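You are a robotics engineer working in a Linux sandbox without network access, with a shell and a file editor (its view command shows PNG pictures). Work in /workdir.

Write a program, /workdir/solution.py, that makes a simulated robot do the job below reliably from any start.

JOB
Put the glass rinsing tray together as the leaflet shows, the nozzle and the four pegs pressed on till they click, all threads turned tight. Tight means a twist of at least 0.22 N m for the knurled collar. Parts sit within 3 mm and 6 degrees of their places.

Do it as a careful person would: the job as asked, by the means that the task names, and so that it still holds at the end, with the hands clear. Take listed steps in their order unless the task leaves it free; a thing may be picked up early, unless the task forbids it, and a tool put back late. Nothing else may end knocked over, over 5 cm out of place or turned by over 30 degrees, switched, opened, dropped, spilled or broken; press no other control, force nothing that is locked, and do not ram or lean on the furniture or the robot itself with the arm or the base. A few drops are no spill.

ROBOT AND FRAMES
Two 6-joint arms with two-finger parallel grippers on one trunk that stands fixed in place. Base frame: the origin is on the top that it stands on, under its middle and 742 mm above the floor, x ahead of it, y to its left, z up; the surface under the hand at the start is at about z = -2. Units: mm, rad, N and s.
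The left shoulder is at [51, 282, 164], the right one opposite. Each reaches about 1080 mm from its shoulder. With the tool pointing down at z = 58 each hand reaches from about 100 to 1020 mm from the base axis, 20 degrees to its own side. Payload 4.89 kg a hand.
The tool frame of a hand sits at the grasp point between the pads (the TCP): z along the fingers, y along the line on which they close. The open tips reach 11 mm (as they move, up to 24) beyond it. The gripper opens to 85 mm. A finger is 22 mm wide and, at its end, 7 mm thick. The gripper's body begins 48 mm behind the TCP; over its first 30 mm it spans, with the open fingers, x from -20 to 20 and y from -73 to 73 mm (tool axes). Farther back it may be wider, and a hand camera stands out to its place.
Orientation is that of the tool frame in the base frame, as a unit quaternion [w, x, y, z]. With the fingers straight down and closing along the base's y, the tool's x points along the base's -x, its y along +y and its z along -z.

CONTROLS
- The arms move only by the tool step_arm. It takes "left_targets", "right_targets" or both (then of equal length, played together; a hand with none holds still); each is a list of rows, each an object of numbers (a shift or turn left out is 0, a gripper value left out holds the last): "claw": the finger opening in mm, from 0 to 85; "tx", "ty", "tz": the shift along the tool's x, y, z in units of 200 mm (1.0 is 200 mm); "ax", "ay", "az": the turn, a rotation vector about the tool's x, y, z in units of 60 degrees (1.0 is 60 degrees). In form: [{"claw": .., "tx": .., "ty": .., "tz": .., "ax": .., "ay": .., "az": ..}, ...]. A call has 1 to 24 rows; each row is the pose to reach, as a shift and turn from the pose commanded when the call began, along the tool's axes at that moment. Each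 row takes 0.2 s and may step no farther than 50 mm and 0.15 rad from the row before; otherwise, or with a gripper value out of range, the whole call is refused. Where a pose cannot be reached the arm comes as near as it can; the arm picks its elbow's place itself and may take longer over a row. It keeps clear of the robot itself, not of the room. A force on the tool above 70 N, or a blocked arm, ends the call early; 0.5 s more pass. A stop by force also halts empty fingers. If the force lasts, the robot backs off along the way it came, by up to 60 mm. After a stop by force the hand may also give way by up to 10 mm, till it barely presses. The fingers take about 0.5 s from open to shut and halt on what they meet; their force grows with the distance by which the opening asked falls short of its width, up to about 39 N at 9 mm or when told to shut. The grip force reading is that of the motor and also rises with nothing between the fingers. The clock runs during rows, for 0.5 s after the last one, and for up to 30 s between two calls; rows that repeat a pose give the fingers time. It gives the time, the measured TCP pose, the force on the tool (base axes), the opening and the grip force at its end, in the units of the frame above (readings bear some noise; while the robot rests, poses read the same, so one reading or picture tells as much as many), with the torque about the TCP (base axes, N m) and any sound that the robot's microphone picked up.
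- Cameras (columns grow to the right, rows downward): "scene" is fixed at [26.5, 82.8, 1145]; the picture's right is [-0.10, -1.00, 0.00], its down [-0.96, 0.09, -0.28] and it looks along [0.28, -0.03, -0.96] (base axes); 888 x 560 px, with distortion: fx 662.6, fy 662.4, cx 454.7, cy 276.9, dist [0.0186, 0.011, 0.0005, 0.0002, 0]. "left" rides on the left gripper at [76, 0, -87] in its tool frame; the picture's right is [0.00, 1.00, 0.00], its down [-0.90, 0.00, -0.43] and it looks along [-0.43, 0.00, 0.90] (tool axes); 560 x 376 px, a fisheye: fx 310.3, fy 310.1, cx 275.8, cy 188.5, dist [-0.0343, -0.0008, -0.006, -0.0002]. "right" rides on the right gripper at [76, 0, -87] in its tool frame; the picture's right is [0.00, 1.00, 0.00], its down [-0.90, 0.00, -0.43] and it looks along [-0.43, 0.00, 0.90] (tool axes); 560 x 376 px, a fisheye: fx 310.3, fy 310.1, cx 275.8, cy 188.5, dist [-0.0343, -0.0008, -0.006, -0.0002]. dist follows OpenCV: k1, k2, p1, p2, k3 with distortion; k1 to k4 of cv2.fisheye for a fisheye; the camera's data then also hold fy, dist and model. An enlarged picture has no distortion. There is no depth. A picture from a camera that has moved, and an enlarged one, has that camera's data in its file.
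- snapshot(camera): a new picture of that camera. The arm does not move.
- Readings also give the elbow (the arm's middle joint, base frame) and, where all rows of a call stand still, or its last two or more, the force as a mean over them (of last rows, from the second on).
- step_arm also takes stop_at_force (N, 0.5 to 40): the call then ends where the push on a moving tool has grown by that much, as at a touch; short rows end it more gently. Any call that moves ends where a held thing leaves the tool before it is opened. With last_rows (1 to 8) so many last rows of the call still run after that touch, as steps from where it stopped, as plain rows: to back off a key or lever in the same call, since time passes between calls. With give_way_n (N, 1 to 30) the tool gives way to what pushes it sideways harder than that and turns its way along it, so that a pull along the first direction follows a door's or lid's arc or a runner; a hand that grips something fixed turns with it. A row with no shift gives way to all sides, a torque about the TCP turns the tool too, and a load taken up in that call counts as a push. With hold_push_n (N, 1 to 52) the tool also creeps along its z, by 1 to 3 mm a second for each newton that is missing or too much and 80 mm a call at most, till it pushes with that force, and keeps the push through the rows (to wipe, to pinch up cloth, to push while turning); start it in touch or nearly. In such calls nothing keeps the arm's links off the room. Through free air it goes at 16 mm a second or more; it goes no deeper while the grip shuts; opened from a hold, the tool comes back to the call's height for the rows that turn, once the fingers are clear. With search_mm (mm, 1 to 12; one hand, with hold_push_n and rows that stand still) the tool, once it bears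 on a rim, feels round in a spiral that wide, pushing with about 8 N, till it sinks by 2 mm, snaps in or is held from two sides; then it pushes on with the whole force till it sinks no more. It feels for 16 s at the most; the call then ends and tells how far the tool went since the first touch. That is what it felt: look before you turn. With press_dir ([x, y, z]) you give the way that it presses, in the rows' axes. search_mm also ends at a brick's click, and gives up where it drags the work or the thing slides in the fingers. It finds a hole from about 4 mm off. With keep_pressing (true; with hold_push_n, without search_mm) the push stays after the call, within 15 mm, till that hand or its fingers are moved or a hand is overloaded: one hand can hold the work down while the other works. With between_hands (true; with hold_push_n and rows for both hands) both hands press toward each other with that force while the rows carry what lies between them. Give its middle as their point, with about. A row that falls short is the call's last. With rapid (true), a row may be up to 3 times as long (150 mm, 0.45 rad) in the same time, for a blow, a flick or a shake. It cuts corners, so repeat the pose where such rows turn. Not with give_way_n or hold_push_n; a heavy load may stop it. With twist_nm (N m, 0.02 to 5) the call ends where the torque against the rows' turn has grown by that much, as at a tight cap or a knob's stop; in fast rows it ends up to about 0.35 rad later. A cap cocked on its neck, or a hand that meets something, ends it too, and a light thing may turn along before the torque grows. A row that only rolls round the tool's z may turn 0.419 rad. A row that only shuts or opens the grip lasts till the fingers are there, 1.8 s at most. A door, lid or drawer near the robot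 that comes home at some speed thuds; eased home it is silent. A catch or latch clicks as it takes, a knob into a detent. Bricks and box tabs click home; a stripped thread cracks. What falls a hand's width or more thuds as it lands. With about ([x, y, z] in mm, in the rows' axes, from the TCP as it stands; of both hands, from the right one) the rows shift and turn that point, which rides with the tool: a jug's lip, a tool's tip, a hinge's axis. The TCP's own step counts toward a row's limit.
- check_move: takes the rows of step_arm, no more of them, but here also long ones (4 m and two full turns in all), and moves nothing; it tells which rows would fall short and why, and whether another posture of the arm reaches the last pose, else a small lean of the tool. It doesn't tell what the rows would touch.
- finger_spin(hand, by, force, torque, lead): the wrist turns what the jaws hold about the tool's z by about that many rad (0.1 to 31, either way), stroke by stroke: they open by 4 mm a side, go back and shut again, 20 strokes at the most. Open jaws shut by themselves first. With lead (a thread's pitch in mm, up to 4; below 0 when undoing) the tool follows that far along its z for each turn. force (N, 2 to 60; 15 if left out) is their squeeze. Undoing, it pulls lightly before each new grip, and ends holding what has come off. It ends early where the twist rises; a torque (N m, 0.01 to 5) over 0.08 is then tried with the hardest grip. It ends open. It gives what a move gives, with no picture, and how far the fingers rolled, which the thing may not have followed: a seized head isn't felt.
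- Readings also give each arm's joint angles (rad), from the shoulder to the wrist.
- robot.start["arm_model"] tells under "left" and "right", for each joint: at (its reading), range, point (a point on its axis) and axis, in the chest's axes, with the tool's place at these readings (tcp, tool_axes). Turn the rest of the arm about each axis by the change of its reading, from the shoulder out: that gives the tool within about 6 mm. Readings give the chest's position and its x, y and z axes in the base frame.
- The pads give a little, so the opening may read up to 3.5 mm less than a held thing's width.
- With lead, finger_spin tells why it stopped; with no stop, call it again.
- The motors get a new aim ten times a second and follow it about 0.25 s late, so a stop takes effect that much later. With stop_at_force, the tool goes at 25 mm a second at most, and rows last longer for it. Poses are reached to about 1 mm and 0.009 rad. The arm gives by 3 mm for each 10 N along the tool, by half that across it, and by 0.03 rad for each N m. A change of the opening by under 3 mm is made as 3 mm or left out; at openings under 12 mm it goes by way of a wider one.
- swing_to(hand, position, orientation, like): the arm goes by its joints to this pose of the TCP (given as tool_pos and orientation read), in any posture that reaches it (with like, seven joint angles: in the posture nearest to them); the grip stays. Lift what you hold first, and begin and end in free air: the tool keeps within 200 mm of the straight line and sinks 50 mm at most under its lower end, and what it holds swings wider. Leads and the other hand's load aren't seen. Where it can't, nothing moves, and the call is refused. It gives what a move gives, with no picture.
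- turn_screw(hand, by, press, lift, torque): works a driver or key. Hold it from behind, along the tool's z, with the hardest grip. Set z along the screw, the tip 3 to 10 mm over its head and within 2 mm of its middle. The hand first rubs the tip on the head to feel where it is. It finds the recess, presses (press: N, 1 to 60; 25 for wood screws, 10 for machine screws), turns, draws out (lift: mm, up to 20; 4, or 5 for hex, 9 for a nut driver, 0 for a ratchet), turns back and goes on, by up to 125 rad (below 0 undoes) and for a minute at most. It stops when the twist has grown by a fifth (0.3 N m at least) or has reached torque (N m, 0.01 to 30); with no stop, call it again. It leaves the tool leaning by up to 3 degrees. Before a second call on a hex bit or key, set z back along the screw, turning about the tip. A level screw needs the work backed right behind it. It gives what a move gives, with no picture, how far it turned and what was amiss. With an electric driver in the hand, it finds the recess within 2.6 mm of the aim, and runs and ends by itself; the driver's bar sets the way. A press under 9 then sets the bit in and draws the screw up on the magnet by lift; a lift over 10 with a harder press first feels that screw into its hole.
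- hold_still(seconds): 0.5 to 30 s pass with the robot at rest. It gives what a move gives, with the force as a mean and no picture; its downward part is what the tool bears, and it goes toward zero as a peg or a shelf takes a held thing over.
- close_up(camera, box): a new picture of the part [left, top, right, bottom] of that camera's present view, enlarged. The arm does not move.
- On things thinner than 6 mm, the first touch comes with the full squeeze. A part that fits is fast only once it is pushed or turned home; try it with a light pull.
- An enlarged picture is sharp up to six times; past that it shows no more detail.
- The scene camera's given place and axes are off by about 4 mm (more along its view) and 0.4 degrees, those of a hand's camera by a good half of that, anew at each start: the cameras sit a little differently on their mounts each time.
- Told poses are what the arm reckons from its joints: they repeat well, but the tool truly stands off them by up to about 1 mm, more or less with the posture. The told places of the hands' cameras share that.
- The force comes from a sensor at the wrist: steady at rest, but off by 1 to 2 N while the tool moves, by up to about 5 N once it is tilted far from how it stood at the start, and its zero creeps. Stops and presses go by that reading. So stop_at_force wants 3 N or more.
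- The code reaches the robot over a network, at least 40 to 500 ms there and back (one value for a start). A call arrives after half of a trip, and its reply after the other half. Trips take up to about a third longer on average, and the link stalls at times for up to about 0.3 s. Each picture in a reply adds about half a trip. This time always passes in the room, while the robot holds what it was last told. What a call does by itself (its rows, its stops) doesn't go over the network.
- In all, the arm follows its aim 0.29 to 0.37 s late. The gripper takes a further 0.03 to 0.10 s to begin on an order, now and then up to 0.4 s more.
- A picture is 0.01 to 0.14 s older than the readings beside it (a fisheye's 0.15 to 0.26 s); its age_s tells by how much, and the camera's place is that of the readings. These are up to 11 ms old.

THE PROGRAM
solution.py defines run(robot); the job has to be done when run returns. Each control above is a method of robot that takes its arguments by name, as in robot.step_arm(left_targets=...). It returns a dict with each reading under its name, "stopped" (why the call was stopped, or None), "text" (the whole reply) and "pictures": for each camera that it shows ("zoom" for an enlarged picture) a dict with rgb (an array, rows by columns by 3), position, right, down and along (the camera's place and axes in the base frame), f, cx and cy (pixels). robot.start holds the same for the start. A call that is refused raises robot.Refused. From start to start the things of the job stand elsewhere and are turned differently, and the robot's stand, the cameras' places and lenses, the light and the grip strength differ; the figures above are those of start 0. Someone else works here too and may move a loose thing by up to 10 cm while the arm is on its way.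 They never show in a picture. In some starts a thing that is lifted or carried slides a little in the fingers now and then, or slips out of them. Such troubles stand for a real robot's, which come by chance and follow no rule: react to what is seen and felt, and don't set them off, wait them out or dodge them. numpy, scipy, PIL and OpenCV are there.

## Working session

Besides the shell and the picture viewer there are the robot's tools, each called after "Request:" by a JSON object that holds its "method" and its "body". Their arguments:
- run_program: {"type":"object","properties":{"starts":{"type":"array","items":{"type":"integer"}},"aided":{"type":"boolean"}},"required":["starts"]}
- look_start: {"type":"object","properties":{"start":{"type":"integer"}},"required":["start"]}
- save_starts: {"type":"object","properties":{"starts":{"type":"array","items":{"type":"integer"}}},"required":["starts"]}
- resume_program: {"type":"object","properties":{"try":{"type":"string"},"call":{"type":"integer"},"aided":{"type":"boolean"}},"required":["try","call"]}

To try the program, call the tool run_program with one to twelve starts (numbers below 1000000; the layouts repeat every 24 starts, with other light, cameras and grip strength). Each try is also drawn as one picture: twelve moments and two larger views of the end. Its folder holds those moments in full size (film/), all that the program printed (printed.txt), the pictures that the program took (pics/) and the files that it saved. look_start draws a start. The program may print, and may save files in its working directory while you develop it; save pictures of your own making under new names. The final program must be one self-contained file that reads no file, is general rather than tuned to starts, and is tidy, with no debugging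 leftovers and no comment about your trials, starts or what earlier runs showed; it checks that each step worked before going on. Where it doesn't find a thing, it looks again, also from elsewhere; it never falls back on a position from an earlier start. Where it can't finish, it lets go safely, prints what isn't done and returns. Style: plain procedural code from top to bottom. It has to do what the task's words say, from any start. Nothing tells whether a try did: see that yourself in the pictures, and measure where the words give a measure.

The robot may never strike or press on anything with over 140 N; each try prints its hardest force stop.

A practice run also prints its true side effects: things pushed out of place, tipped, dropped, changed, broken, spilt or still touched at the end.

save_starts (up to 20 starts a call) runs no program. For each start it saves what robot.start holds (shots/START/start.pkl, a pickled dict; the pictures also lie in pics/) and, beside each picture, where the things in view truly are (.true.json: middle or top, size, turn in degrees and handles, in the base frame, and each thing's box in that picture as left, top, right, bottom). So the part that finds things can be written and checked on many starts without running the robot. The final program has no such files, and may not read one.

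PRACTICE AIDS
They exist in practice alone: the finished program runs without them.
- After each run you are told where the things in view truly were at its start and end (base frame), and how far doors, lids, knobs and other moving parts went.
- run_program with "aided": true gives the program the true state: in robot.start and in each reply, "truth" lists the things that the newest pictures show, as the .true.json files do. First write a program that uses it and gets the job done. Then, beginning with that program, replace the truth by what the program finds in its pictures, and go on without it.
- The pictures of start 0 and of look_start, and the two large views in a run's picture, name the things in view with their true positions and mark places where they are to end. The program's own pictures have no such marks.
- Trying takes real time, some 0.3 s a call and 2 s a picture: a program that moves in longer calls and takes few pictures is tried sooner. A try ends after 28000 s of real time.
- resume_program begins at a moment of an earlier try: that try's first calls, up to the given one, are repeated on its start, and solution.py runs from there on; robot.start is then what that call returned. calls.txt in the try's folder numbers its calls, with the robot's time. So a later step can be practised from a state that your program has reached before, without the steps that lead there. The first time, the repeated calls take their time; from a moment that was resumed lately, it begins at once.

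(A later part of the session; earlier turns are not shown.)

```bash
cd /workdir && cat src/20*.py src/45*.py
```

```text
# ---------------------------------------------------------------- fitting shapes to pictures
# A view is an enlarged picture with its camera's pose; its axes are right, down and along.

def project(view, points):
    q = to_local(view['pose'], points)
    return q[..., :2] / np.maximum(q[..., 2:], 1.0) * view['f'] + view['centre']


def on_level(view, pixels, z):
    """Where the rays through these pixels meet the height z."""
    eye, axes = view['pose']
    flat = (np.asarray(pixels, float) - view['centre']) / view['f']
    rays = np.concatenate([flat, np.ones_like(flat[..., :1])], -1) @ axes.T
    return eye + rays * (z - eye[2]) / np.minimum(rays[..., 2:], -1e-3)


def in_picture(view, pixels, border=5):
    return np.all((pixels > border) & (pixels < np.array(view['rgb'].shape[1::-1]) - 1 - border), -1)


def sample(image, pixels):
    return cv2.remap(image, pixels.astype(np.float32), None, cv2.INTER_LINEAR)


def edge_field(rgb):
    """For each pixel, the cosine and sine of twice its edge's direction, weighted from 0 (grain) to 1 (clear edge)."""
    logs = cv2.GaussianBlur(np.log(rgb.astype(np.float32) + 14), (0, 0), 0.9)
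    gx, gy = cv2.Sobel(logs, cv2.CV_32F, 1, 0), cv2.Sobel(logs, cv2.CV_32F, 0, 1)
    xx, yy, xy = (gx * gx).sum(2), (gy * gy).sum(2), (gx * gy).sum(2)
    power = xx + yy
    grain = 6 * np.median(power[power > 0]) + 0.01 if power.any() else 1.0
    return np.dstack([xx - yy, 2 * xy]) / (power + np.float32(grain))[..., None]


def layers(view):
    """The images that are derived from the view's picture, made when they are first needed."""
    if 'field' not in view['layers']:
        view['layers'].update(field=edge_field(view['rgb']), smooth=cv2.GaussianBlur(np.float32(view['rgb']), (0, 0), 0.8))
    return view['layers']


def outline(view, kind, pose, screens):
    """The thing's edge points (own frame) that the view can show, and their normals in the picture.

    screens lists what else may hide them, as (pose, blocks).
    """
    form = SHAPES[kind]
    eye = to_local(pose, view['pose'][0])
    middle, radius, slope = form['flanks'][:, :3], form['flanks'][:, 3], form['flanks'][:, 4]
    to_eye = eye - middle
    cosine = (radius + slope * to_eye[:, 2]) / np.maximum(length(to_eye[:, :2]), 1e-6)
    rows = [form['edges']]
    for side in (-1, 1):
        a = np.arctan2(to_eye[:, 1], to_eye[:, 0]) + side * np.arccos(np.clip(cosine, -1, 1))
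        out = np.stack([np.cos(a), np.sin(a), 0 * a], 1)
        rows.append(np.hstack([middle + out * radius[:, None], Z + out * slope[:, None]])[np.abs(cosine) < 0.6])
    rows = np.vstack(rows)
    points = to_base(pose, rows[:, :3])
    pixels = project(view, points)
    along = unit(project(view, to_base(pose, rows[:, :3] + 0.01 * rows[:, 3:])) - pixels)
    shown = in_picture(view, pixels)
    rays = view['pose'][0] - points
    far = np.maximum(length(rays)[:, None] - np.arange(40, 150, 5), 110)
    distances = np.hstack([np.tile(np.geomspace(1.5, 110, 26), (len(rays), 1)), far])
    sight = points[:, None] + unit(rays)[:, None] * distances[..., None]
    shown[shown] = gap_to_obstacles(np.pad(sight[shown], ((0, 0), (0, 0), (0, 1))), screens, 1) > -0.7
    return rows[shown, :3], along[shown] @ [[0, -1], [1, 0]]


def outlines(views, parts, pose, screens):
    """For each view that shows parts (kind, seat) which move as one: the view, their edge points and the normals."""
    screens, seen = [(compose(pose, seat), SHAPES[kind]['blocks']) for kind, seat in parts] + list(screens), []
    for view in views:
        points, normals = zip(*(outline(view, kind, compose(pose, seat), screens + view['screens']) for kind, seat in parts))
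        if sum(map(len, points)) >= 20:
            seen.append((view, np.vstack([to_base(seat, own) for (_, seat), own in zip(parts, points)]), np.vstack(normals)))
    return seen


def nudged(pose, pivot, step):
    """The pose after a shift step[:3] and a turn step[3:] about the pivot."""
    spin = turn(step[3:])
    return pivot + spin @ (pose[0] - pivot) + step[:3], spin @ pose[1]


def pixel_slopes(view, pose, pivot, points):
    """The points' pixels, and how they move with each of the six ways of nudging the pose."""
    pixels = project(view, to_base(pose, points))
    moved = [project(view, to_base(nudged(pose, pivot, step), points)) for step in 1e-4 * np.eye(6)]
    return pixels, (np.stack(moved, -1) - pixels[..., None]) / 1e-4


def nearest_edges(view, pixels, normals):
    """For each pixel, how far along its normal the picture's edge lies, and whether there is one."""
    steps = np.arange(-3.5, 3.6, 0.5)
    profile = sample(layers(view)['smooth'], pixels[:, None] + normals[:, None] * steps[:, None])
    slope = length(profile[:, 2:] - profile[:, :-2])
    left, mid, right = slope[:, :-2], slope[:, 1:-1], slope[:, 2:]
    merit = np.where((mid >= left) & (mid > right), np.sqrt(mid) * np.exp(-steps[2:-2] ** 2 / 4), 0)
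    at = np.arange(len(pixels)), merit.argmax(1)
    bend = np.maximum(2 * mid[at] - left[at] - right[at], 1e-6)
    offset = steps[2:-2][at[1]] + np.clip(0.25 * (right[at] - left[at]) / bend, -0.25, 0.25)
    field = sample(layers(view)['field'], (pixels + normals * offset[:, None])[None])[0]
    return offset, (merit[at] > 0) & ((field * doubled(normals)).sum(1) > 0.25)


def doubled(normals):
    return np.stack([normals[..., 0] ** 2 - normals[..., 1] ** 2, 2 * normals[..., 0] * normals[..., 1]], -1)


def blurred_field(view, blur):
    """The picture's edge field, blurred over about that many pixels."""
    grade = int(np.clip(round(np.log(blur / 0.6) / np.log(1.4)), 0, 8))
    if grade not in layers(view):
        layers(view)[grade] = cv2.GaussianBlur(layers(view)['field'], (0, 0), 0.6 * 1.4 ** grade)
    return layers(view)[grade]


def rough_step(seen, pose, pivot, spread):
    """The nudge that lays the outlines roughly on the pictures' edges, found by ever finer tries."""
    motions = [pixel_slopes(view, pose, pivot, points) for view, points, _ in seen]
    blur = max(np.sqrt(np.square(slopes * spread).sum((1, 2)).mean()) for _, slopes in motions) / 5
    best, scale = np.zeros((1, 6)), 1.0
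    while scale * blur > 0.25:
        tries = np.vstack([best, best[np.arange(600) % len(best)] + RANDOM.normal(size=(600, 6)) * spread * scale])
        merit = sum((sample(blurred_field(view, scale * blur), pixels + np.moveaxis(slopes @ tries.T, 2, 0))
                     * doubled(normals)).sum((1, 2)) for (view, _, normals), (pixels, slopes) in zip(seen, motions))
        best, scale = tries[np.argsort(-merit)[:12]], scale * 0.55
    return best[0]


def fit(views, kind, pose, spread, screens=(), riders=()):
    """Moves the pose until the thing's edges lie on the pictures'; gives it and the share of edges that were found.

    spread is how unsure the pose is: three shifts and three turns in the axes that the poses are given in.
    riders are the parts (kind, seat) that are fast on the thing.
    """
    parts, spread, pivot = [(kind, upright(0, 0, 0)), *riders], np.array(spread, float), middle_of(kind, pose)
    seen = outlines(views, parts, pose, screens)
    if not seen:
        return pose, 0.0
    step = rough_step(seen, pose, pivot, spread)
    seen = outlines(views, parts, nudged(pose, pivot, step), screens)
    for _ in range(6):
        stiffness, pull, hits = np.eye(6), -step / np.maximum(spread, 1e-9), []
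        for view, points, normals in seen:
            pixels, slopes = pixel_slopes(view, nudged(pose, pivot, step), pivot + step[:3], points)
            offset, found = nearest_edges(view, pixels, normals)
            weight, a = found / (1 + (offset / 0.7) ** 2), np.einsum('ni,nij->nj', normals, slopes) * spread
            stiffness, pull = stiffness + a.T @ (a * weight[:, None]), pull + a.T @ (weight * offset)
            hits += list(found & (np.abs(offset) < max(1.2, 0.25 * view['f'] / length(pivot - view['pose'][0]))))
            view['last'] = (pixels, normals, offset, found, points)  #D
        step = step + spread * np.linalg.solve(stiffness, pull)
    return nudged(pose, pivot, step), float(np.sum(hits) / max(len(hits), 40 * len(views)))


# ---------------------------------------------------------------- finding the room and the things in pictures

LEAFLET = np.array([block(0, 158, -170, 6, 214, 162)])
COLOURS = {**dict.fromkeys(SHAPES, 'plain'), 'peg': 'blue', 'seal': 'red', 'stem': 'brass', 'nozzle': 'brass'}
# The height and the radii of the circles by which a plain part is spotted while it stands upright.
CIRCLES = {'collar': (25, (6.7, 19.8)), 'strainer': (8, (15,)), 'star': (9, (41.7, 47.3))}
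PAINTED = {'pan': ring(12, 35, DRAIN_X), 'holder': ring(22, 19), 'stem': line((0, 0, 22), (0, 0, 68), 12),
           'strainer': ring(8, 8), 'seal': ring(8, 10), 'collar': ring(16, 12), 'star': ring(9, 44.5),
           'nozzle': ring(13, 7), 'grid': ring(28, 41), 'peg': line((0, 0, 5), (0, 0, 66), 12)}


def tints(rgb):
    """For each pixel, its red and its blue against its green."""
    logs = np.log(cv2.GaussianBlur(rgb.astype(np.float32), (0, 0), 1.2) + 4)
    return logs[..., ::2] - logs[..., 1:2]


def table_tint(views):
    every = np.concatenate([tints(view['rgb'])[::8, ::8].reshape(-1, 2) for view in views])
    greenness = -every @ [1.0, 0.6] - np.abs(every[:, 0] - every[:, 1] - 0.12)
    return np.median(every[greenness > np.quantile(greenness, 0.6)], 0)


def painted(job, view, colour):
    """Which pixels have the colour, judged against the table's green."""
    if colour not in view['layers']:
        red, blue = np.moveaxis(tints(view['rgb']) - job['table_tint'][view['hand']], 2, 0)
        green = (red + 0.3 * np.abs(blue) < 0.11) & (np.abs(blue) < 0.2)
        view['layers'].update(green=green, plain=~green & (red > 0) & (red < 0.5) & (np.abs(blue) < 0.45), blue=blue > 0.47,
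                              red=(red > 0.65) & (blue > -0.45), brass=(blue < -0.3) & (red > 0.17) & (red < 0.8))
    return view['layers'][colour].astype(np.uint8)


def wall_at(x, y, yaw):
    return upright(x, y, 0, yaw), np.array([block(500, 0, -100, 2000, 500, 3000)])


def measure_room(job, views):
    """Finds the table's outline, the wall along its far edge, and the leaflet that leans back in front of the wall."""
    cell = 4.0
    points = np.stack(np.meshgrid(np.arange(-100, 1000, cell), np.arange(-900, 900, cell), [job['table']]), -1)[:, :, 0]
    green = np.zeros(points.shape[:2], np.uint8)
    for view in views:
        green |= cv2.morphologyEx(sample(painted(job, view, 'green'), project(view, points)), cv2.MORPH_OPEN, np.ones((4, 4)))
    labels = cv2.connectedComponents(cv2.erode(green, np.ones((5, 5))))[1]
    patches = [i for i in np.unique(labels[length(points - [300, 0, 0]) < 350]) if i and np.sum(labels == i) > 100]
    if not patches:
        raise RuntimeError('the table was not seen')
    top = points[np.isin(labels, patches), :2]
    edges = []
    for yaw in np.radians(np.arange(-18, 19)):
        depths = top @ [np.cos(yaw), np.sin(yaw)]
        for depth in depths.max() - np.arange(0, 90, 3):
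            edges.append((np.sum(np.sign(depth - depths[np.abs(depths - depth) < 12])), (depth + 6) / np.cos(yaw), 0, yaw))
    wall = wall_at(*max(edges)[1:])

    patch = np.stack(np.meshgrid(*[np.arange(-65, 66) * cell] * 2, [0.0]), -1)[:, :, 0]
    allowed = (to_local(wall[0], points)[..., 0] < -140) & (points[..., 0] > 300)
    matches = []
    for yaw in np.radians(np.arange(-30, 31)):
        local = patch @ turn(Z * yaw)
        outside = np.maximum(-local[..., 0], np.abs(local[..., 1]) - 210)
        border = np.sign(outside) * (np.abs(outside) < 24) * (local[..., 0] < 80)
        merit = cv2.filter2D(green - np.float32(0.5), -1, border) * allowed
        matches.append((merit.max(), *points.reshape(-1, 3)[merit.argmax()], yaw - np.pi / 2))
    leaflet = compose(upright(*max(matches)[1:]), (np.zeros(3), turn(X * np.radians(57))))
    job['table_corners'], job['room'] = cv2.convexHull(top.astype(np.float32)), [wall, (leaflet, LEAFLET)]
    job['green'] = green  #D
    log('room', wall[0], leaflet)  #D


def ring_spots(view, z, radii, least, most=4):
    """Middles of the level circles with these radii that the picture shows at the height z, the clearest first."""
    corners = on_level(view, np.array([[0, 0], [0, 1], [1, 0], [1, 1], [.5, .5]]) * view['rgb'].shape[1::-1], z)
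    low, high = np.maximum(corners.min(0), corners[4] - 260), np.minimum(corners.max(0), corners[4] + 260)
    points = np.stack(np.meshgrid(np.arange(low[0], high[0]), np.arange(low[1], high[1]), [z]), -1)[:, :, 0]
    pixels = project(view, points)
    field = edge_field(sample(cv2.GaussianBlur(view['rgb'], (0, 0), 0.8), pixels)) * in_picture(view, pixels)[..., None]
    offsets = np.moveaxis(np.mgrid[:2 * int(max(radii)) + 5, :2 * int(max(radii)) + 5][::-1], 0, 2) - int(max(radii)) - 2
    bands = [np.exp(-(length(offsets) - radius) ** 2) for radius in radii]
    weight = sum(band / band.sum() for band in bands) / len(bands)
    merit = sum(cv2.filter2D(field[..., i], -1, weight * doubled(unit(offsets))[..., i], borderType=cv2.BORDER_CONSTANT)
                for i in (0, 1))
    peaks = (merit > least) & (merit == cv2.dilate(merit, np.ones((9, 9))))
    return points[peaks][np.argsort(-merit[peaks])[:most]]


def colour_spots(job, view, kind, z):
    """Middle and long direction, at the height z, of each patch of about this kind's colour and size that is no known thing."""
    mask = cv2.morphologyEx(painted(job, view, COLOURS[kind]), cv2.MORPH_CLOSE, np.ones((7, 7)))
    for thing in job['things']:
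        if thing['pose'] is not None and COLOURS[thing['kind']] == COLOURS[kind]:
            corners = project(view, to_base(thing['pose'], SHAPES[thing['kind']]['corners']))
            cv2.fillConvexPoly(mask, cv2.convexHull(np.clip(corners, -9000, 9000).astype(np.int32)), 0)
    labels = cv2.connectedComponents(cv2.morphologyEx(mask, cv2.MORPH_OPEN, np.ones((5, 5))))[1]
    area, spots = SHAPES[kind]['radius'] * (SHAPES[kind]['height'] + 1.5 * SHAPES[kind]['radius']), []
    for i in np.flatnonzero(np.bincount(labels.ravel())[1:] > 60) + 1:
        points = on_level(view, np.argwhere(labels == i)[:, ::-1], z)
        if 0.13 < len(points) * (length(points.mean(0) - view['pose'][0]) / view['f']) ** 2 / area < 3:
            spots.append((points.mean(0), heading(np.linalg.eigh(np.cov(points[:, :2].T))[1][:, 1])))
    return spots


def guesses(job, view, kind, z, tilt):
    """Rough poses of what may be a thing of this kind that rests at the height z with this tilt."""
    if kind == 'pan':
        return [shifted(upright(*boss[:2], z, heading(boss - drain)), -BOSS_X * unit((boss - drain) * [1, 1, 0]))
                for boss, drain in product(ring_spots(view, z + 34, (8, 14.5), 0.35), ring_spots(view, z + 18, (17,), 0.35))
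                if abs(length((boss - drain)[:2]) - BOSS_X + DRAIN_X) < 6]
    if kind == 'grid':
        return [upright(*(a + b)[:2] / 2, z, heading(a - b) + np.pi / 2)
                for a, b in combinations(ring_spots(view, z + 28, (5.2,), 0.5, 12), 2) if abs(length(a - b) - 2 * POST_Y) < 4]
    if kind == 'holder':
        return [upright(*spot[:2], z, yaw) for spot, _ in colour_spots(job, view, 'stem', z + 44) for yaw in np.arange(4) * np.pi / 8]
    if kind in CIRCLES and tilt == 0:
        return [upright(*spot[:2], z) for spot in ring_spots(view, z + CIRCLES[kind][0], CIRCLES[kind][1], 0.25)]
    middle = middle_of(kind, resting(kind, 0, 0, z, 0, tilt))
    turns = np.radians(np.arange(0, 360, 360 if tilt % 180 == 0 else 180 if kind in ('peg', 'stem') else 24))
    return [resting(kind, *spot[:2], z, yaw + more, tilt) for spot, yaw in colour_spots(job, view, kind, middle[2]) for more in turns]


def spoke_yaw(view, pose):
    """The star's pose, turned so that a spoke lies along its x."""
    circles = np.stack([ring(8, radius, count=180)[:, :3] for radius in (22, 28, 34)])
    shade = np.log(sample(view['rgb'], project(view, to_base(pose, circles)))[..., 1] + 8.0).mean(0)
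    return pose[0], pose[1] @ turn(Z * np.angle(-np.fft.fft(shade)[6].conj()) / 6)


def colour_share(job, views, kind, pose):
    points = to_base(pose, PAINTED[kind][None, :, :3])
    return np.median([sample(painted(job, view, COLOURS[kind]), project(view, points)).mean() for view in views])


def likeness(job, views, kind, pose, spreads, screens, riders=(), least_colour=0.0):
    """Fits the thing to the pictures; gives its pose and how well its edges and its colour agree, from 0 to 1."""
    for spread in spreads:
        pose, share = fit(views, kind, pose, spread, screens, riders)
    if len(views) > 1 and share > 0.25:
        share = np.median([fit([view], kind, pose, (0.5, 0.5, 0.5, 0, 0, 0), screens, riders)[1] for view in views])
    colour = np.clip(1.5 * colour_share(job, views, kind, pose), least_colour, 1)
    return spoke_yaw(views[0], pose) if kind == 'star' else pose, share * colour
```

```bash
cd /workdir && cat src/30*.py src/40*.py
```

```text
# ---------------------------------------------------------------- the arms
# Joints are rows of six angles. The arms and hands are covered with balls (x, y, z, radius) to keep them clear.

SIDE = {'left': 1.0, 'right': -1.0}
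OTHER = {'left': 'right', 'right': 'left'}
SHOULDER = np.array([60.0, 420.0, 164.0])
UPPER_ARM, FOREARM, WRIST_SIDE, WRIST_LINK, TOOL_LENGTH = 425.0, 392.0, 134.0, 100.0, 242.0
JOINT_LOW = np.array([-2.9, -1.3, 0.3, -1.0, 0.3, -3.0])
JOINT_HIGH = np.array([2.9, 1.8, 2.74, 4.6, 2.84, 3.0])
CAMERA_PLACE = np.array([76.0, 0.0, -87.0])
CAMERA_AXES = np.array([[0, 1, 0], [-0.90264, 0, -0.43040], [-0.43040, 0, 0.90264]]).T
WIDE_OPEN = 85.0
# The number of the ball that stands for the upper arm's end below the shoulder.
HEEL = 5
# Postures for the idle arm; the later ones turn its shoulder away from things that lie by its foot.
PARKS = [np.array([swing, -0.25, 0.9, 0.65, np.pi / 2, 0.0]) for swing in (-0.6, 0.0, -1.4, 0.8, 1.6, 2.3)]


def hand_axes(yaw, lean):
    """Fingers down, closing along the turned y; a lean above 0 tips the wrist away from the camera's side."""
    return turn(Z * yaw) @ np.diag([-1.0, 1.0, -1.0]) @ turn(Y * lean)


def tip_reach(opening):
    """How far the finger tips stand beyond the TCP."""
    return np.sqrt(57.5 ** 2 - (opening / 2 - 5.5) ** 2) - 33.0


def forward(hand, joints):
    """The tool's positions and axes, and the arm's balls from its foot to its wrist."""
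    s, q = SIDE[hand], np.atleast_2d(joints).T[..., None]
    ahead, inward = np.cos(q[0]) * X - s * np.sin(q[0]) * Y, -np.sin(q[0]) * X - s * np.cos(q[0]) * Y
    shoulder = SHOULDER * [1, s, 1] + 0 * ahead
    upper = UPPER_ARM * (np.sin(q[1]) * ahead + np.cos(q[1]) * Z)
    fore = FOREARM * (np.sin(q[1] + q[2]) * ahead + np.cos(q[1] + q[2]) * Z)
    elbow, wrist, pitch = shoulder + upper, shoulder + upper + fore, q[1] + q[2] - q[3]
    link = np.cos(pitch) * ahead - np.sin(pitch) * Z
    z = np.cos(q[4]) * inward - np.sin(q[4]) * (np.sin(pitch) * ahead + np.cos(pitch) * Z)
    x = s * np.sin(q[5]) * np.cross(z, link) - np.cos(q[5]) * link
    balls = ([(shoulder - 130 * Z, 70), (shoulder - 90 * Z, 90)] + [(shoulder + d * inward, 72) for d in (0, 70, 138)]
             + [(shoulder + 138 * inward + t * upper, r)
                for t, r in ((-.137, 59), (.18, 64), (.34, 54), (.5, 54), (.66, 54), (.82, 64), (1.137, 54))]
             + [(elbow + d * inward, 72) for d in (138, 70, 7)]
             + [(elbow + 7 * inward + t * fore, 49) for t in (-.14, .2, .33, .46, .6, .73, .86)]
             + [(wrist + d * inward, r) for d, r in ((-5, 50), (45, 50), (90, 50), (WRIST_SIDE, 50), (170, 38))]
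             + [(wrist + WRIST_SIDE * inward + 50 * link, 47), (wrist + 7 * inward + 0.1 * fore, 52)])
    return (wrist + WRIST_SIDE * inward + WRIST_LINK * link + TOOL_LENGTH * z, np.stack([x, np.cross(z, x), z], -1),
            np.stack([np.hstack([centre, r + 0 * q[0]]) for centre, r in balls], 1))


def inverse(hand, poses):
    """The joints for each pose, elbow up; a row of NaN where it is out of reach."""
    s = SIDE[hand]
    position, axes = np.array([p[0] for p in poses]), np.array([p[1] for p in poses])
    x, z = axes[..., 0], axes[..., 2]
    w = position - TOOL_LENGTH * z - SHOULDER * [1, s, 1]
    with np.errstate(invalid='ignore', divide='ignore'):
        q0 = -s * heading(w.T) - np.arcsin(WRIST_SIDE / length(w[:, :2]))
        c, n = np.cos(q0)[:, None], np.sin(q0)[:, None]
        ahead, inward = c * X - s * n * Y, -n * X - s * c * Y
        q4 = np.arccos((z * inward).sum(1))
        pitch = np.arctan2(-(z * ahead).sum(1), -z[:, 2])
        link = np.cos(pitch)[:, None] * ahead - np.sin(pitch)[:, None] * Z
        w = w - WRIST_SIDE * inward - WRIST_LINK * link
        q2 = np.arccos((length(w) ** 2 - UPPER_ARM ** 2 - FOREARM ** 2) / (2 * UPPER_ARM * FOREARM))
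        q1 = np.arctan2((w * ahead).sum(1), w[:, 2]) - np.arctan2(FOREARM * np.sin(q2), UPPER_ARM + FOREARM * np.cos(q2))
        q5 = np.arctan2(s * (x * np.cross(z, link)).sum(1), -(x * link).sum(1))
    joints = np.stack([q0, q1, q2, q1 + q2 - pitch, q4, q5], 1)
    joints[~np.all((joints > JOINT_LOW) & (joints < JOINT_HIGH), 1)] = np.nan
    return joints


def hand_balls(opening):
    """In the tool's frame: first five for the wrist, then the gripper's body and camera, then the fingers."""
    tip, y = tip_reach(opening), opening / 2
    finger = np.array([(0, 40 + opening / 7, -70, 24), (0, y / 2 + 32, tip / 2 - 59, 21)]
                      + [(x, y + 14, tip - 48, 16) for x in (-5, 5)]
                      + [(x, y + 6, tip - d, 8) for x in (-5, 5) for d in (19, 29)]
                      + [(x, y + 3.5, tip - d, 4) for x in (-7.5, 0, 7.5) for d in (4, 11)])
    body = [(0, 0, z, 39) for z in (-297, -270, -240, -200, -160, -125)]
    return np.vstack([body, [(0, 0, -70, 26), (81, 0, -99, 24), (55, 0, -118, 14), (-43, 0, -105, 22)],
                      finger, finger * [1, -1, 1, 1]])


def finger_blocks(opening):
    """The fingers in the tool's frame, for what they hide from the camera."""
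    tip = tip_reach(opening)
    return np.array([block(0, s * (opening / 2 + out), tip - back, tip - front, half_x, half_y) for s in (-1, 1)
                     for out, back, front, half_x, half_y in ((3.5, 38, -1.5, 12.5, 5), (8, 38, 10, 12.5, 6),
                                                              (16, 90, 36, 20, 18))])


def load_balls(kind, pose):
    """Balls that fill a carried thing's outline, given its pose in the tool's frame."""
    balls = []
    for x, y, z, half_x, half_y, half_z, radius in SHAPES[kind]['blocks']:
        r = min(half_z, half_x + radius, 12.0)
        rim = rectangle(0, half_x - r, half_y - r, 0, 5) if half_x else ring(0, radius - r, count=int(radius - r) // 2 + 1)
        balls += [np.c_[to_base(pose, rim[:, :3] + [x, y, level]), np.full(len(rim), r)]
                  for level in np.linspace(z - half_z + r, z + half_z - r, int(np.ceil(half_z / r)))]
    return np.vstack(balls)


def moved_balls(pose, balls):
    return np.c_[to_base(pose, balls[:, :3]), balls[:, 3]]


def robot_balls(hand, joints, in_tool):
    """The arm's balls and those that ride on the tool, in the base frame, for each row of joints."""
    position, axes, arm = forward(hand, joints)
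    centres = position[:, None] + in_tool[:, :3] @ np.swapaxes(axes, 1, 2)
    return arm, np.concatenate([centres, 0 * centres[..., :1] + in_tool[:, 3:]], -1)


def gap_between(a, b):
    return (length(a[:, :, None, :3] - b[:, None, :, :3]) - a[:, :, None, 3] - b[:, None, :, 3]).min((1, 2))


def clearance(hand, joints, in_tool, obstacles, other_joints=None):
    """For each row of joints, the room to spare toward the obstacles (the table first), the arm itself and the other arm.

    The heel needs hardly any room, as its way is known well.
    """
    gaps = np.full(len(joints), -1000.0)
    reached = ~np.isnan(joints[:, 0])
    if reached.any():
        arm, tool = robot_balls(hand, joints[reached], in_tool)
        whole = np.concatenate([arm[:, HEEL + 1:] + [0, 0, 0, 8], tool], 1)
        heel, up_to_elbow, forearm, from_wrist_on = arm[:, [HEEL]], arm[:, :10], arm[:, 16:23], whole[:, 15:]
        parts = [gap_to_obstacles(whole, obstacles), 10 * gap_to_obstacles(heel, obstacles[1:]),
                 gap_between(from_wrist_on, up_to_elbow) - 19, gap_between(tool[:, 5:], forearm) - 5]
        if other_joints is not None:
            other = np.concatenate(robot_balls(OTHER[hand], other_joints, hand_balls(WIDE_OPEN)), 1)
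            parts.append(gap_between(whole, other[:, other[0, :, 3] > 7]) - 38)
        gaps[reached] = np.min(parts, 0)
    return gaps


def joint_path(hand, start, goal, step):
    """Joints along the straight way, so fine that no part of the arm goes much over step."""
    balls = np.concatenate(robot_balls(hand, np.linspace(start, goal, 6), hand_balls(WIDE_OPEN)), 1)
    return np.linspace(start, goal, int(5 * length(np.diff(balls, axis=0)).max() / step) + 3)


def is_clear(hand, start, goal, margin, scene):
    """Whether the straight way keeps the margin; it may be narrower only close to a narrow end."""
    room = clearance(hand, joint_path(hand, start, goal, 20), *scene)
    ramp = 2.0 * np.arange(len(room)) - 3
    return np.all(room >= np.minimum(margin, np.minimum(room[0] + ramp, room[-1] + ramp[::-1])))


def plan_path(hand, start, goal, margin, scene):
    """The corners of the shortest clear way from start to goal over postures picked by chance; None if there is none."""
    if is_clear(hand, start, goal, margin, scene):
        return [start, goal]
    shifts = [*np.outer([40, 90, 160], Z), *(RANDOM.normal(size=(36, 3)) + Z / 2) * np.geomspace(30, 250, 36)[:, None]]
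    midway = zip(*forward(hand, np.linspace(start, goal, 4))[:2])
    vias = inverse(hand, [shifted(pose, shift) for pose in midway for shift in shifts])
    nodes = np.vstack([start, goal, vias[clearance(hand, vias, *scene) > margin + 2]])
    costs = length((nodes[:, None] - nodes) * [1, 1, 1, 0.5, 0.5, 0.2]) + 0.05
    costs[0, 1] = costs[1, 0] = np.inf
    for _ in range(400):
        total, onward = dijkstra(costs, indices=1, return_predecessors=True)
        if np.isinf(total[0]):
            break
        route = [0]
        while route[-1] != 1:
            route.append(onward[route[-1]])
        blocked = [(a, b) for a, b in zip(route, route[1:]) if not is_clear(hand, nodes[a], nodes[b], margin, scene)]
        if not blocked:
            return list(nodes[route])
        for a, b in blocked:
            costs[a, b] = costs[b, a] = np.inf
            costs[[a, b]] += 0.2
    return None

# ---------------------------------------------------------------- moving
# job holds all that is known: the robot, its last readings, the things, the room, and what a hand carries.
# A step that doesn't work raises RuntimeError; the caller lets go, looks again and tries anew.

CAMERA_POST = [(upright(0, 0, 0), np.array([block(0, 0, -20, 70, radius=66), block(-25, 0, 60, 130, 115, 32)])),
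               ((100 * Z, turn(Y * -0.23)), np.array([block(0, 0, 0, 1200, radius=28)]))]
OVER_ALL_THINGS = 95.0


def call(job, control, **arguments):
    reply = getattr(job['robot'], control)(**arguments)
    job['now'] = {**job['now'], **reply}
    job['clicked'] |= any(sound in str(reply.get('heard')) for sound in ('snap', 'click'))
    log_call(job, control, arguments, reply)  #D
    return reply


def joints_of(job, hand):
    return np.delete(job['now'][hand + '_joint angles'], 2)


def tool_pose(job, hand):
    quaternion = np.roll(job['now'][hand + '_orientation'], -1)
    return np.array(job['now'][hand + '_tool_pos'], float), Rotation.from_quat(quaternion).as_matrix()


def opening_of(job, hand):
    return float(np.clip(job['now'][hand + '_gripper_width'], 0, WIDE_OPEN))


def level(z):
    return upright(0, 0, z), np.array([block(0, 0, -500, 0, 3000, 3000)])


def obstacles_of(job, without=(), floor=0.0):
    """The table (raised by floor), the room, and all things but the named ones and the one that is carried."""
    skipped = [id(thing) for thing in without]
    if job['table_corners'] is None:
        floor = OVER_ALL_THINGS
    return [level(job['table'] + floor), *CAMERA_POST, *job['room']] + [
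        (thing['pose'], SHAPES[thing['kind']]['blocks']) for thing in job['things']
        if thing['pose'] is not None and not thing['hand'] and id(thing) not in skipped]


def carried_by(job, hand):
    return next((thing for thing in job['things'] if thing['hand'] == hand), None)


def rows_to(job, hand, poses):
    back = invert(tool_pose(job, hand))
    steps = [compose(back, pose) for pose in poses]
    return [dict(zip(('tx', 'ty', 'tz', 'ax', 'ay', 'az'), np.r_[shift / 200, turn_of(axes) * 3 / np.pi].tolist()))
            for shift, axes in steps]


def follow(job, hand, poses, **options):
    """Takes the tool through the poses; tells whether it went through all without a stop."""
    for first in range(0, len(poses), 20):
        rows = rows_to(job, hand, poses[first:first + 20])
        if dropped(job, hand, rows, options): return False  #D
        reply = call(job, 'step_arm', **{hand + '_targets': rows}, **options)
        if reply['stopped']:
            return False
        if 'out of reach' in reply['text'] and length(tool_pose(job, hand)[0] - poses[first + len(rows) - 1][0]) > 2:
            raise RuntimeError('the arm fell short of its aim')
    return True


def move(job, hand, goal, step=30.0, **options):
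    """Goes straight to the pose, by step mm a row."""
    position, axes = tool_pose(job, hand)
    shift, spin = goal[0] - position, turn_of(goal[1] @ axes.T)
    count = int(max(length(shift) / step, length(spin) / 0.12)) + 1
    poses = [(position + shift * t, turn(spin * t) @ axes) for t in np.arange(1, count + 1) / count]
    return follow(job, hand, poses, **options)


def set_opening(job, hand, opening):
    call(job, 'step_arm', **{hand + '_targets': [{'claw': float(opening)}] * 3})
    return opening_of(job, hand)


def travel(job, hand, goal):
    """Takes the arm to these joints, round all that is known to be in the way."""
    if np.isnan(goal[0]):
        raise RuntimeError('the pose is out of reach')
    in_tool, load = hand_balls(opening_of(job, hand)), carried_by(job, hand)
    if load:
        in_tool = np.vstack([in_tool, load_balls(load['kind'], load['hold'])])
    start, scene = joints_of(job, hand), (in_tool, obstacles_of(job, floor=40), joints_of(job, OTHER[hand]))
    for margin in (min(12 + 6 * job['failures'], 30), 8, 3):
        path = plan_path(hand, start, goal, margin, scene)
        if path:
            break
    else:
        raise RuntimeError('there is no clear way for the arm')
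    fine = list(zip(*forward(hand, np.vstack([joint_path(hand, a, b, 8) for a, b in zip(path, path[1:])]))[:2]))
    poses, pace = [tool_pose(job, hand)], 0.6 if load else 1.0
    for pose, following in zip(fine, fine[1:]):
        if length(following[0] - poses[-1][0]) > 44 * pace or length(turn_of(following[1] @ poses[-1][1].T)) > 0.13 * pace:
            poses.append(pose)
    if not follow(job, hand, poses[1:] + fine[-1:]):
        raise RuntimeError('the arm stopped on its way: %s' % job['now']['stopped'])


def travel_to(job, hand, pose):
    travel(job, hand, inverse(hand, [pose])[0])


def can_swing(job, hand, goals):
    """For each row of joints, whether the arm gets there without its heel meeting a tall thing by its foot."""
    ways = np.linspace(joints_of(job, hand), goals, 40, axis=1)
    heels = forward(hand, ways.reshape(-1, 6))[2][:, HEEL].reshape(-1, 40, 4)
    return gap_to_obstacles(heels, obstacles_of(job)[1:]) > 0.5


def parks_of(job, hand):
    return [rest for rest, free in zip(PARKS, can_swing(job, hand, PARKS)) if free] or PARKS


def park(job, hand, rest):
    if length((joints_of(job, hand) - rest)[:5]) > 0.05:
        travel(job, hand, rest)


def make_room(job, hand, rest=None):
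    """Parks the other arm, and first this one if it is in the way."""
    rest = parks_of(job, OTHER[hand])[0] if rest is None else rest
    if clearance(OTHER[hand], rest[None], hand_balls(WIDE_OPEN), [], joints_of(job, hand)) < 15:
        park(job, hand, parks_of(job, hand)[0])
    park(job, OTHER[hand], rest)


# ---------------------------------------------------------------- taking pictures

SLANTS = (-0.25, 0.0, 0.25, 0.5, 0.75)


def camera_in_tool(job, hand):
    """The hand camera's pose in the tool's frame, as calibrated."""
    error = job['camera_error'][hand]
    return np.mean(job['told_mounts'][hand], 0) + error[:3], turn(error[3:]) @ CAMERA_AXES


def corrected(told, error):
    """A hand camera's pose from the told one and from how it sits on its mount (shift and turn, in the tool's axes)."""
    tool = told[1] @ CAMERA_AXES.T
    return told[0] + tool @ error[:3], tool @ turn(error[3:]) @ CAMERA_AXES


def look(job, hand, middle, radius):
    """An enlarged picture, by that hand's camera, of what lies within the radius of the point."""
    call(job, 'hold_still', seconds=0.5)
    tool = tool_pose(job, hand)
    lens = job['lenses'][hand]
    q = to_local(compose(tool, (CAMERA_PLACE, CAMERA_AXES)), middle)
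    flat = (q[:2] + radius * np.array([[-1, 0], [1, 0], [0, -1], [0, 1]])) / max(q[2], 20.0)
    matrix = np.array([[lens['f'], 0, lens['cx']], [0, lens['fy'], lens['cy']], [0, 0, 1]])
    pixels = cv2.fisheye.distortPoints(flat[None], matrix, np.array(lens['dist'], float))[0]
    size = np.array(lens['rgb'].shape[1::-1])
    low = np.clip(pixels.min(0), 0, size - 50)
    picture = call(job, 'close_up', camera=hand, box=np.r_[low, np.clip(pixels.max(0), low + 50, size)].tolist())
    picture = picture['pictures']['zoom']
    axes = np.stack([picture['right'], picture['down'], picture['along']], 1)
    told = np.array(picture['position'], float), turn(turn_of(axes))
    job['told_mounts'][hand].append(to_local(tool, told[0]))
    view = dict(rgb=np.ascontiguousarray(picture['rgb']), f=picture['f'], centre=np.array([picture['cx'], picture['cy']]),
                hand=hand, told=told, pose=corrected(told, job['camera_error'][hand]),
                screens=[(tool, finger_blocks(opening_of(job, hand)))], layers={})
    log_view(job, view)  #D
    return view


def viewpoints(job, hand, target, distance, slants):
    """Clear postures from which the camera sees the target, as (joints, slant); a slant of 0 looks straight down."""
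    aim = CAMERA_AXES @ unit(np.array([0, -0.14, 1]))
    ways = [(yaw, slant) for yaw in np.radians(np.arange(0, 360, 20)) for slant in slants]
    axes = [hand_axes(yaw, np.arcsin(-aim[0]) - slant) for yaw, slant in ways]
    joints = inverse(hand, [(target - a @ (distance * aim + CAMERA_PLACE), a) for a in axes])
    in_tool, other = hand_balls(WIDE_OPEN), joints_of(job, OTHER[hand])
    room = clearance(hand, joints, in_tool, obstacles_of(job, floor=40), other)
    found = []
    for i in np.flatnonzero((room > 15) & can_swing(job, hand, joints)):
        sight = np.c_[target - np.outer(np.linspace(10, distance, 12), axes[i] @ aim), np.full(12, 15.0)][None]
        arms = np.concatenate([forward(hand, joints[i])[2], forward(OTHER[hand], other)[2]], 1)
        if gap_between(sight, arms) > 0 and gap_to_obstacles(sight, CAMERA_POST) > 0:
            found.append((joints[i], ways[i][1]))
    return found


def look_from_above(job, hand, target, radius, variety=0.0):
    """Moves the camera over the target and looks; with variety, from a side picked by chance. Gives one view or none."""
    options = viewpoints(job, hand, target, 150 + 1.5 * radius, SLANTS)
    if not options:
        return []
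    now, variety = joints_of(job, hand), variety + 2 * job['failures']
    travel(job, hand, min(options, key=lambda o: 4 * abs(o[1] - 0.2) + length(o[0] - now) + variety * RANDOM.random())[0])
    return [look(job, hand, target, radius)]


def look_round(job, hand, target, radius, count, options):
    """Looks at the target from so many of the viewpoints at the most, as unlike each other as may be."""
    axes, chosen = forward(hand, [option[0] for option in options])[1].reshape(-1, 9), [RANDOM.integers(len(options))]
    while len(chosen) < count:
        chosen.append(length(axes[:, None] - axes[chosen]).min(1).argmax())
    views = []
    for joints in sorted((options[i][0] for i in set(chosen)), key=lambda joints: joints[5]):
        travel(job, hand, joints)
        views.append(look(job, hand, target, radius))
    return views
```

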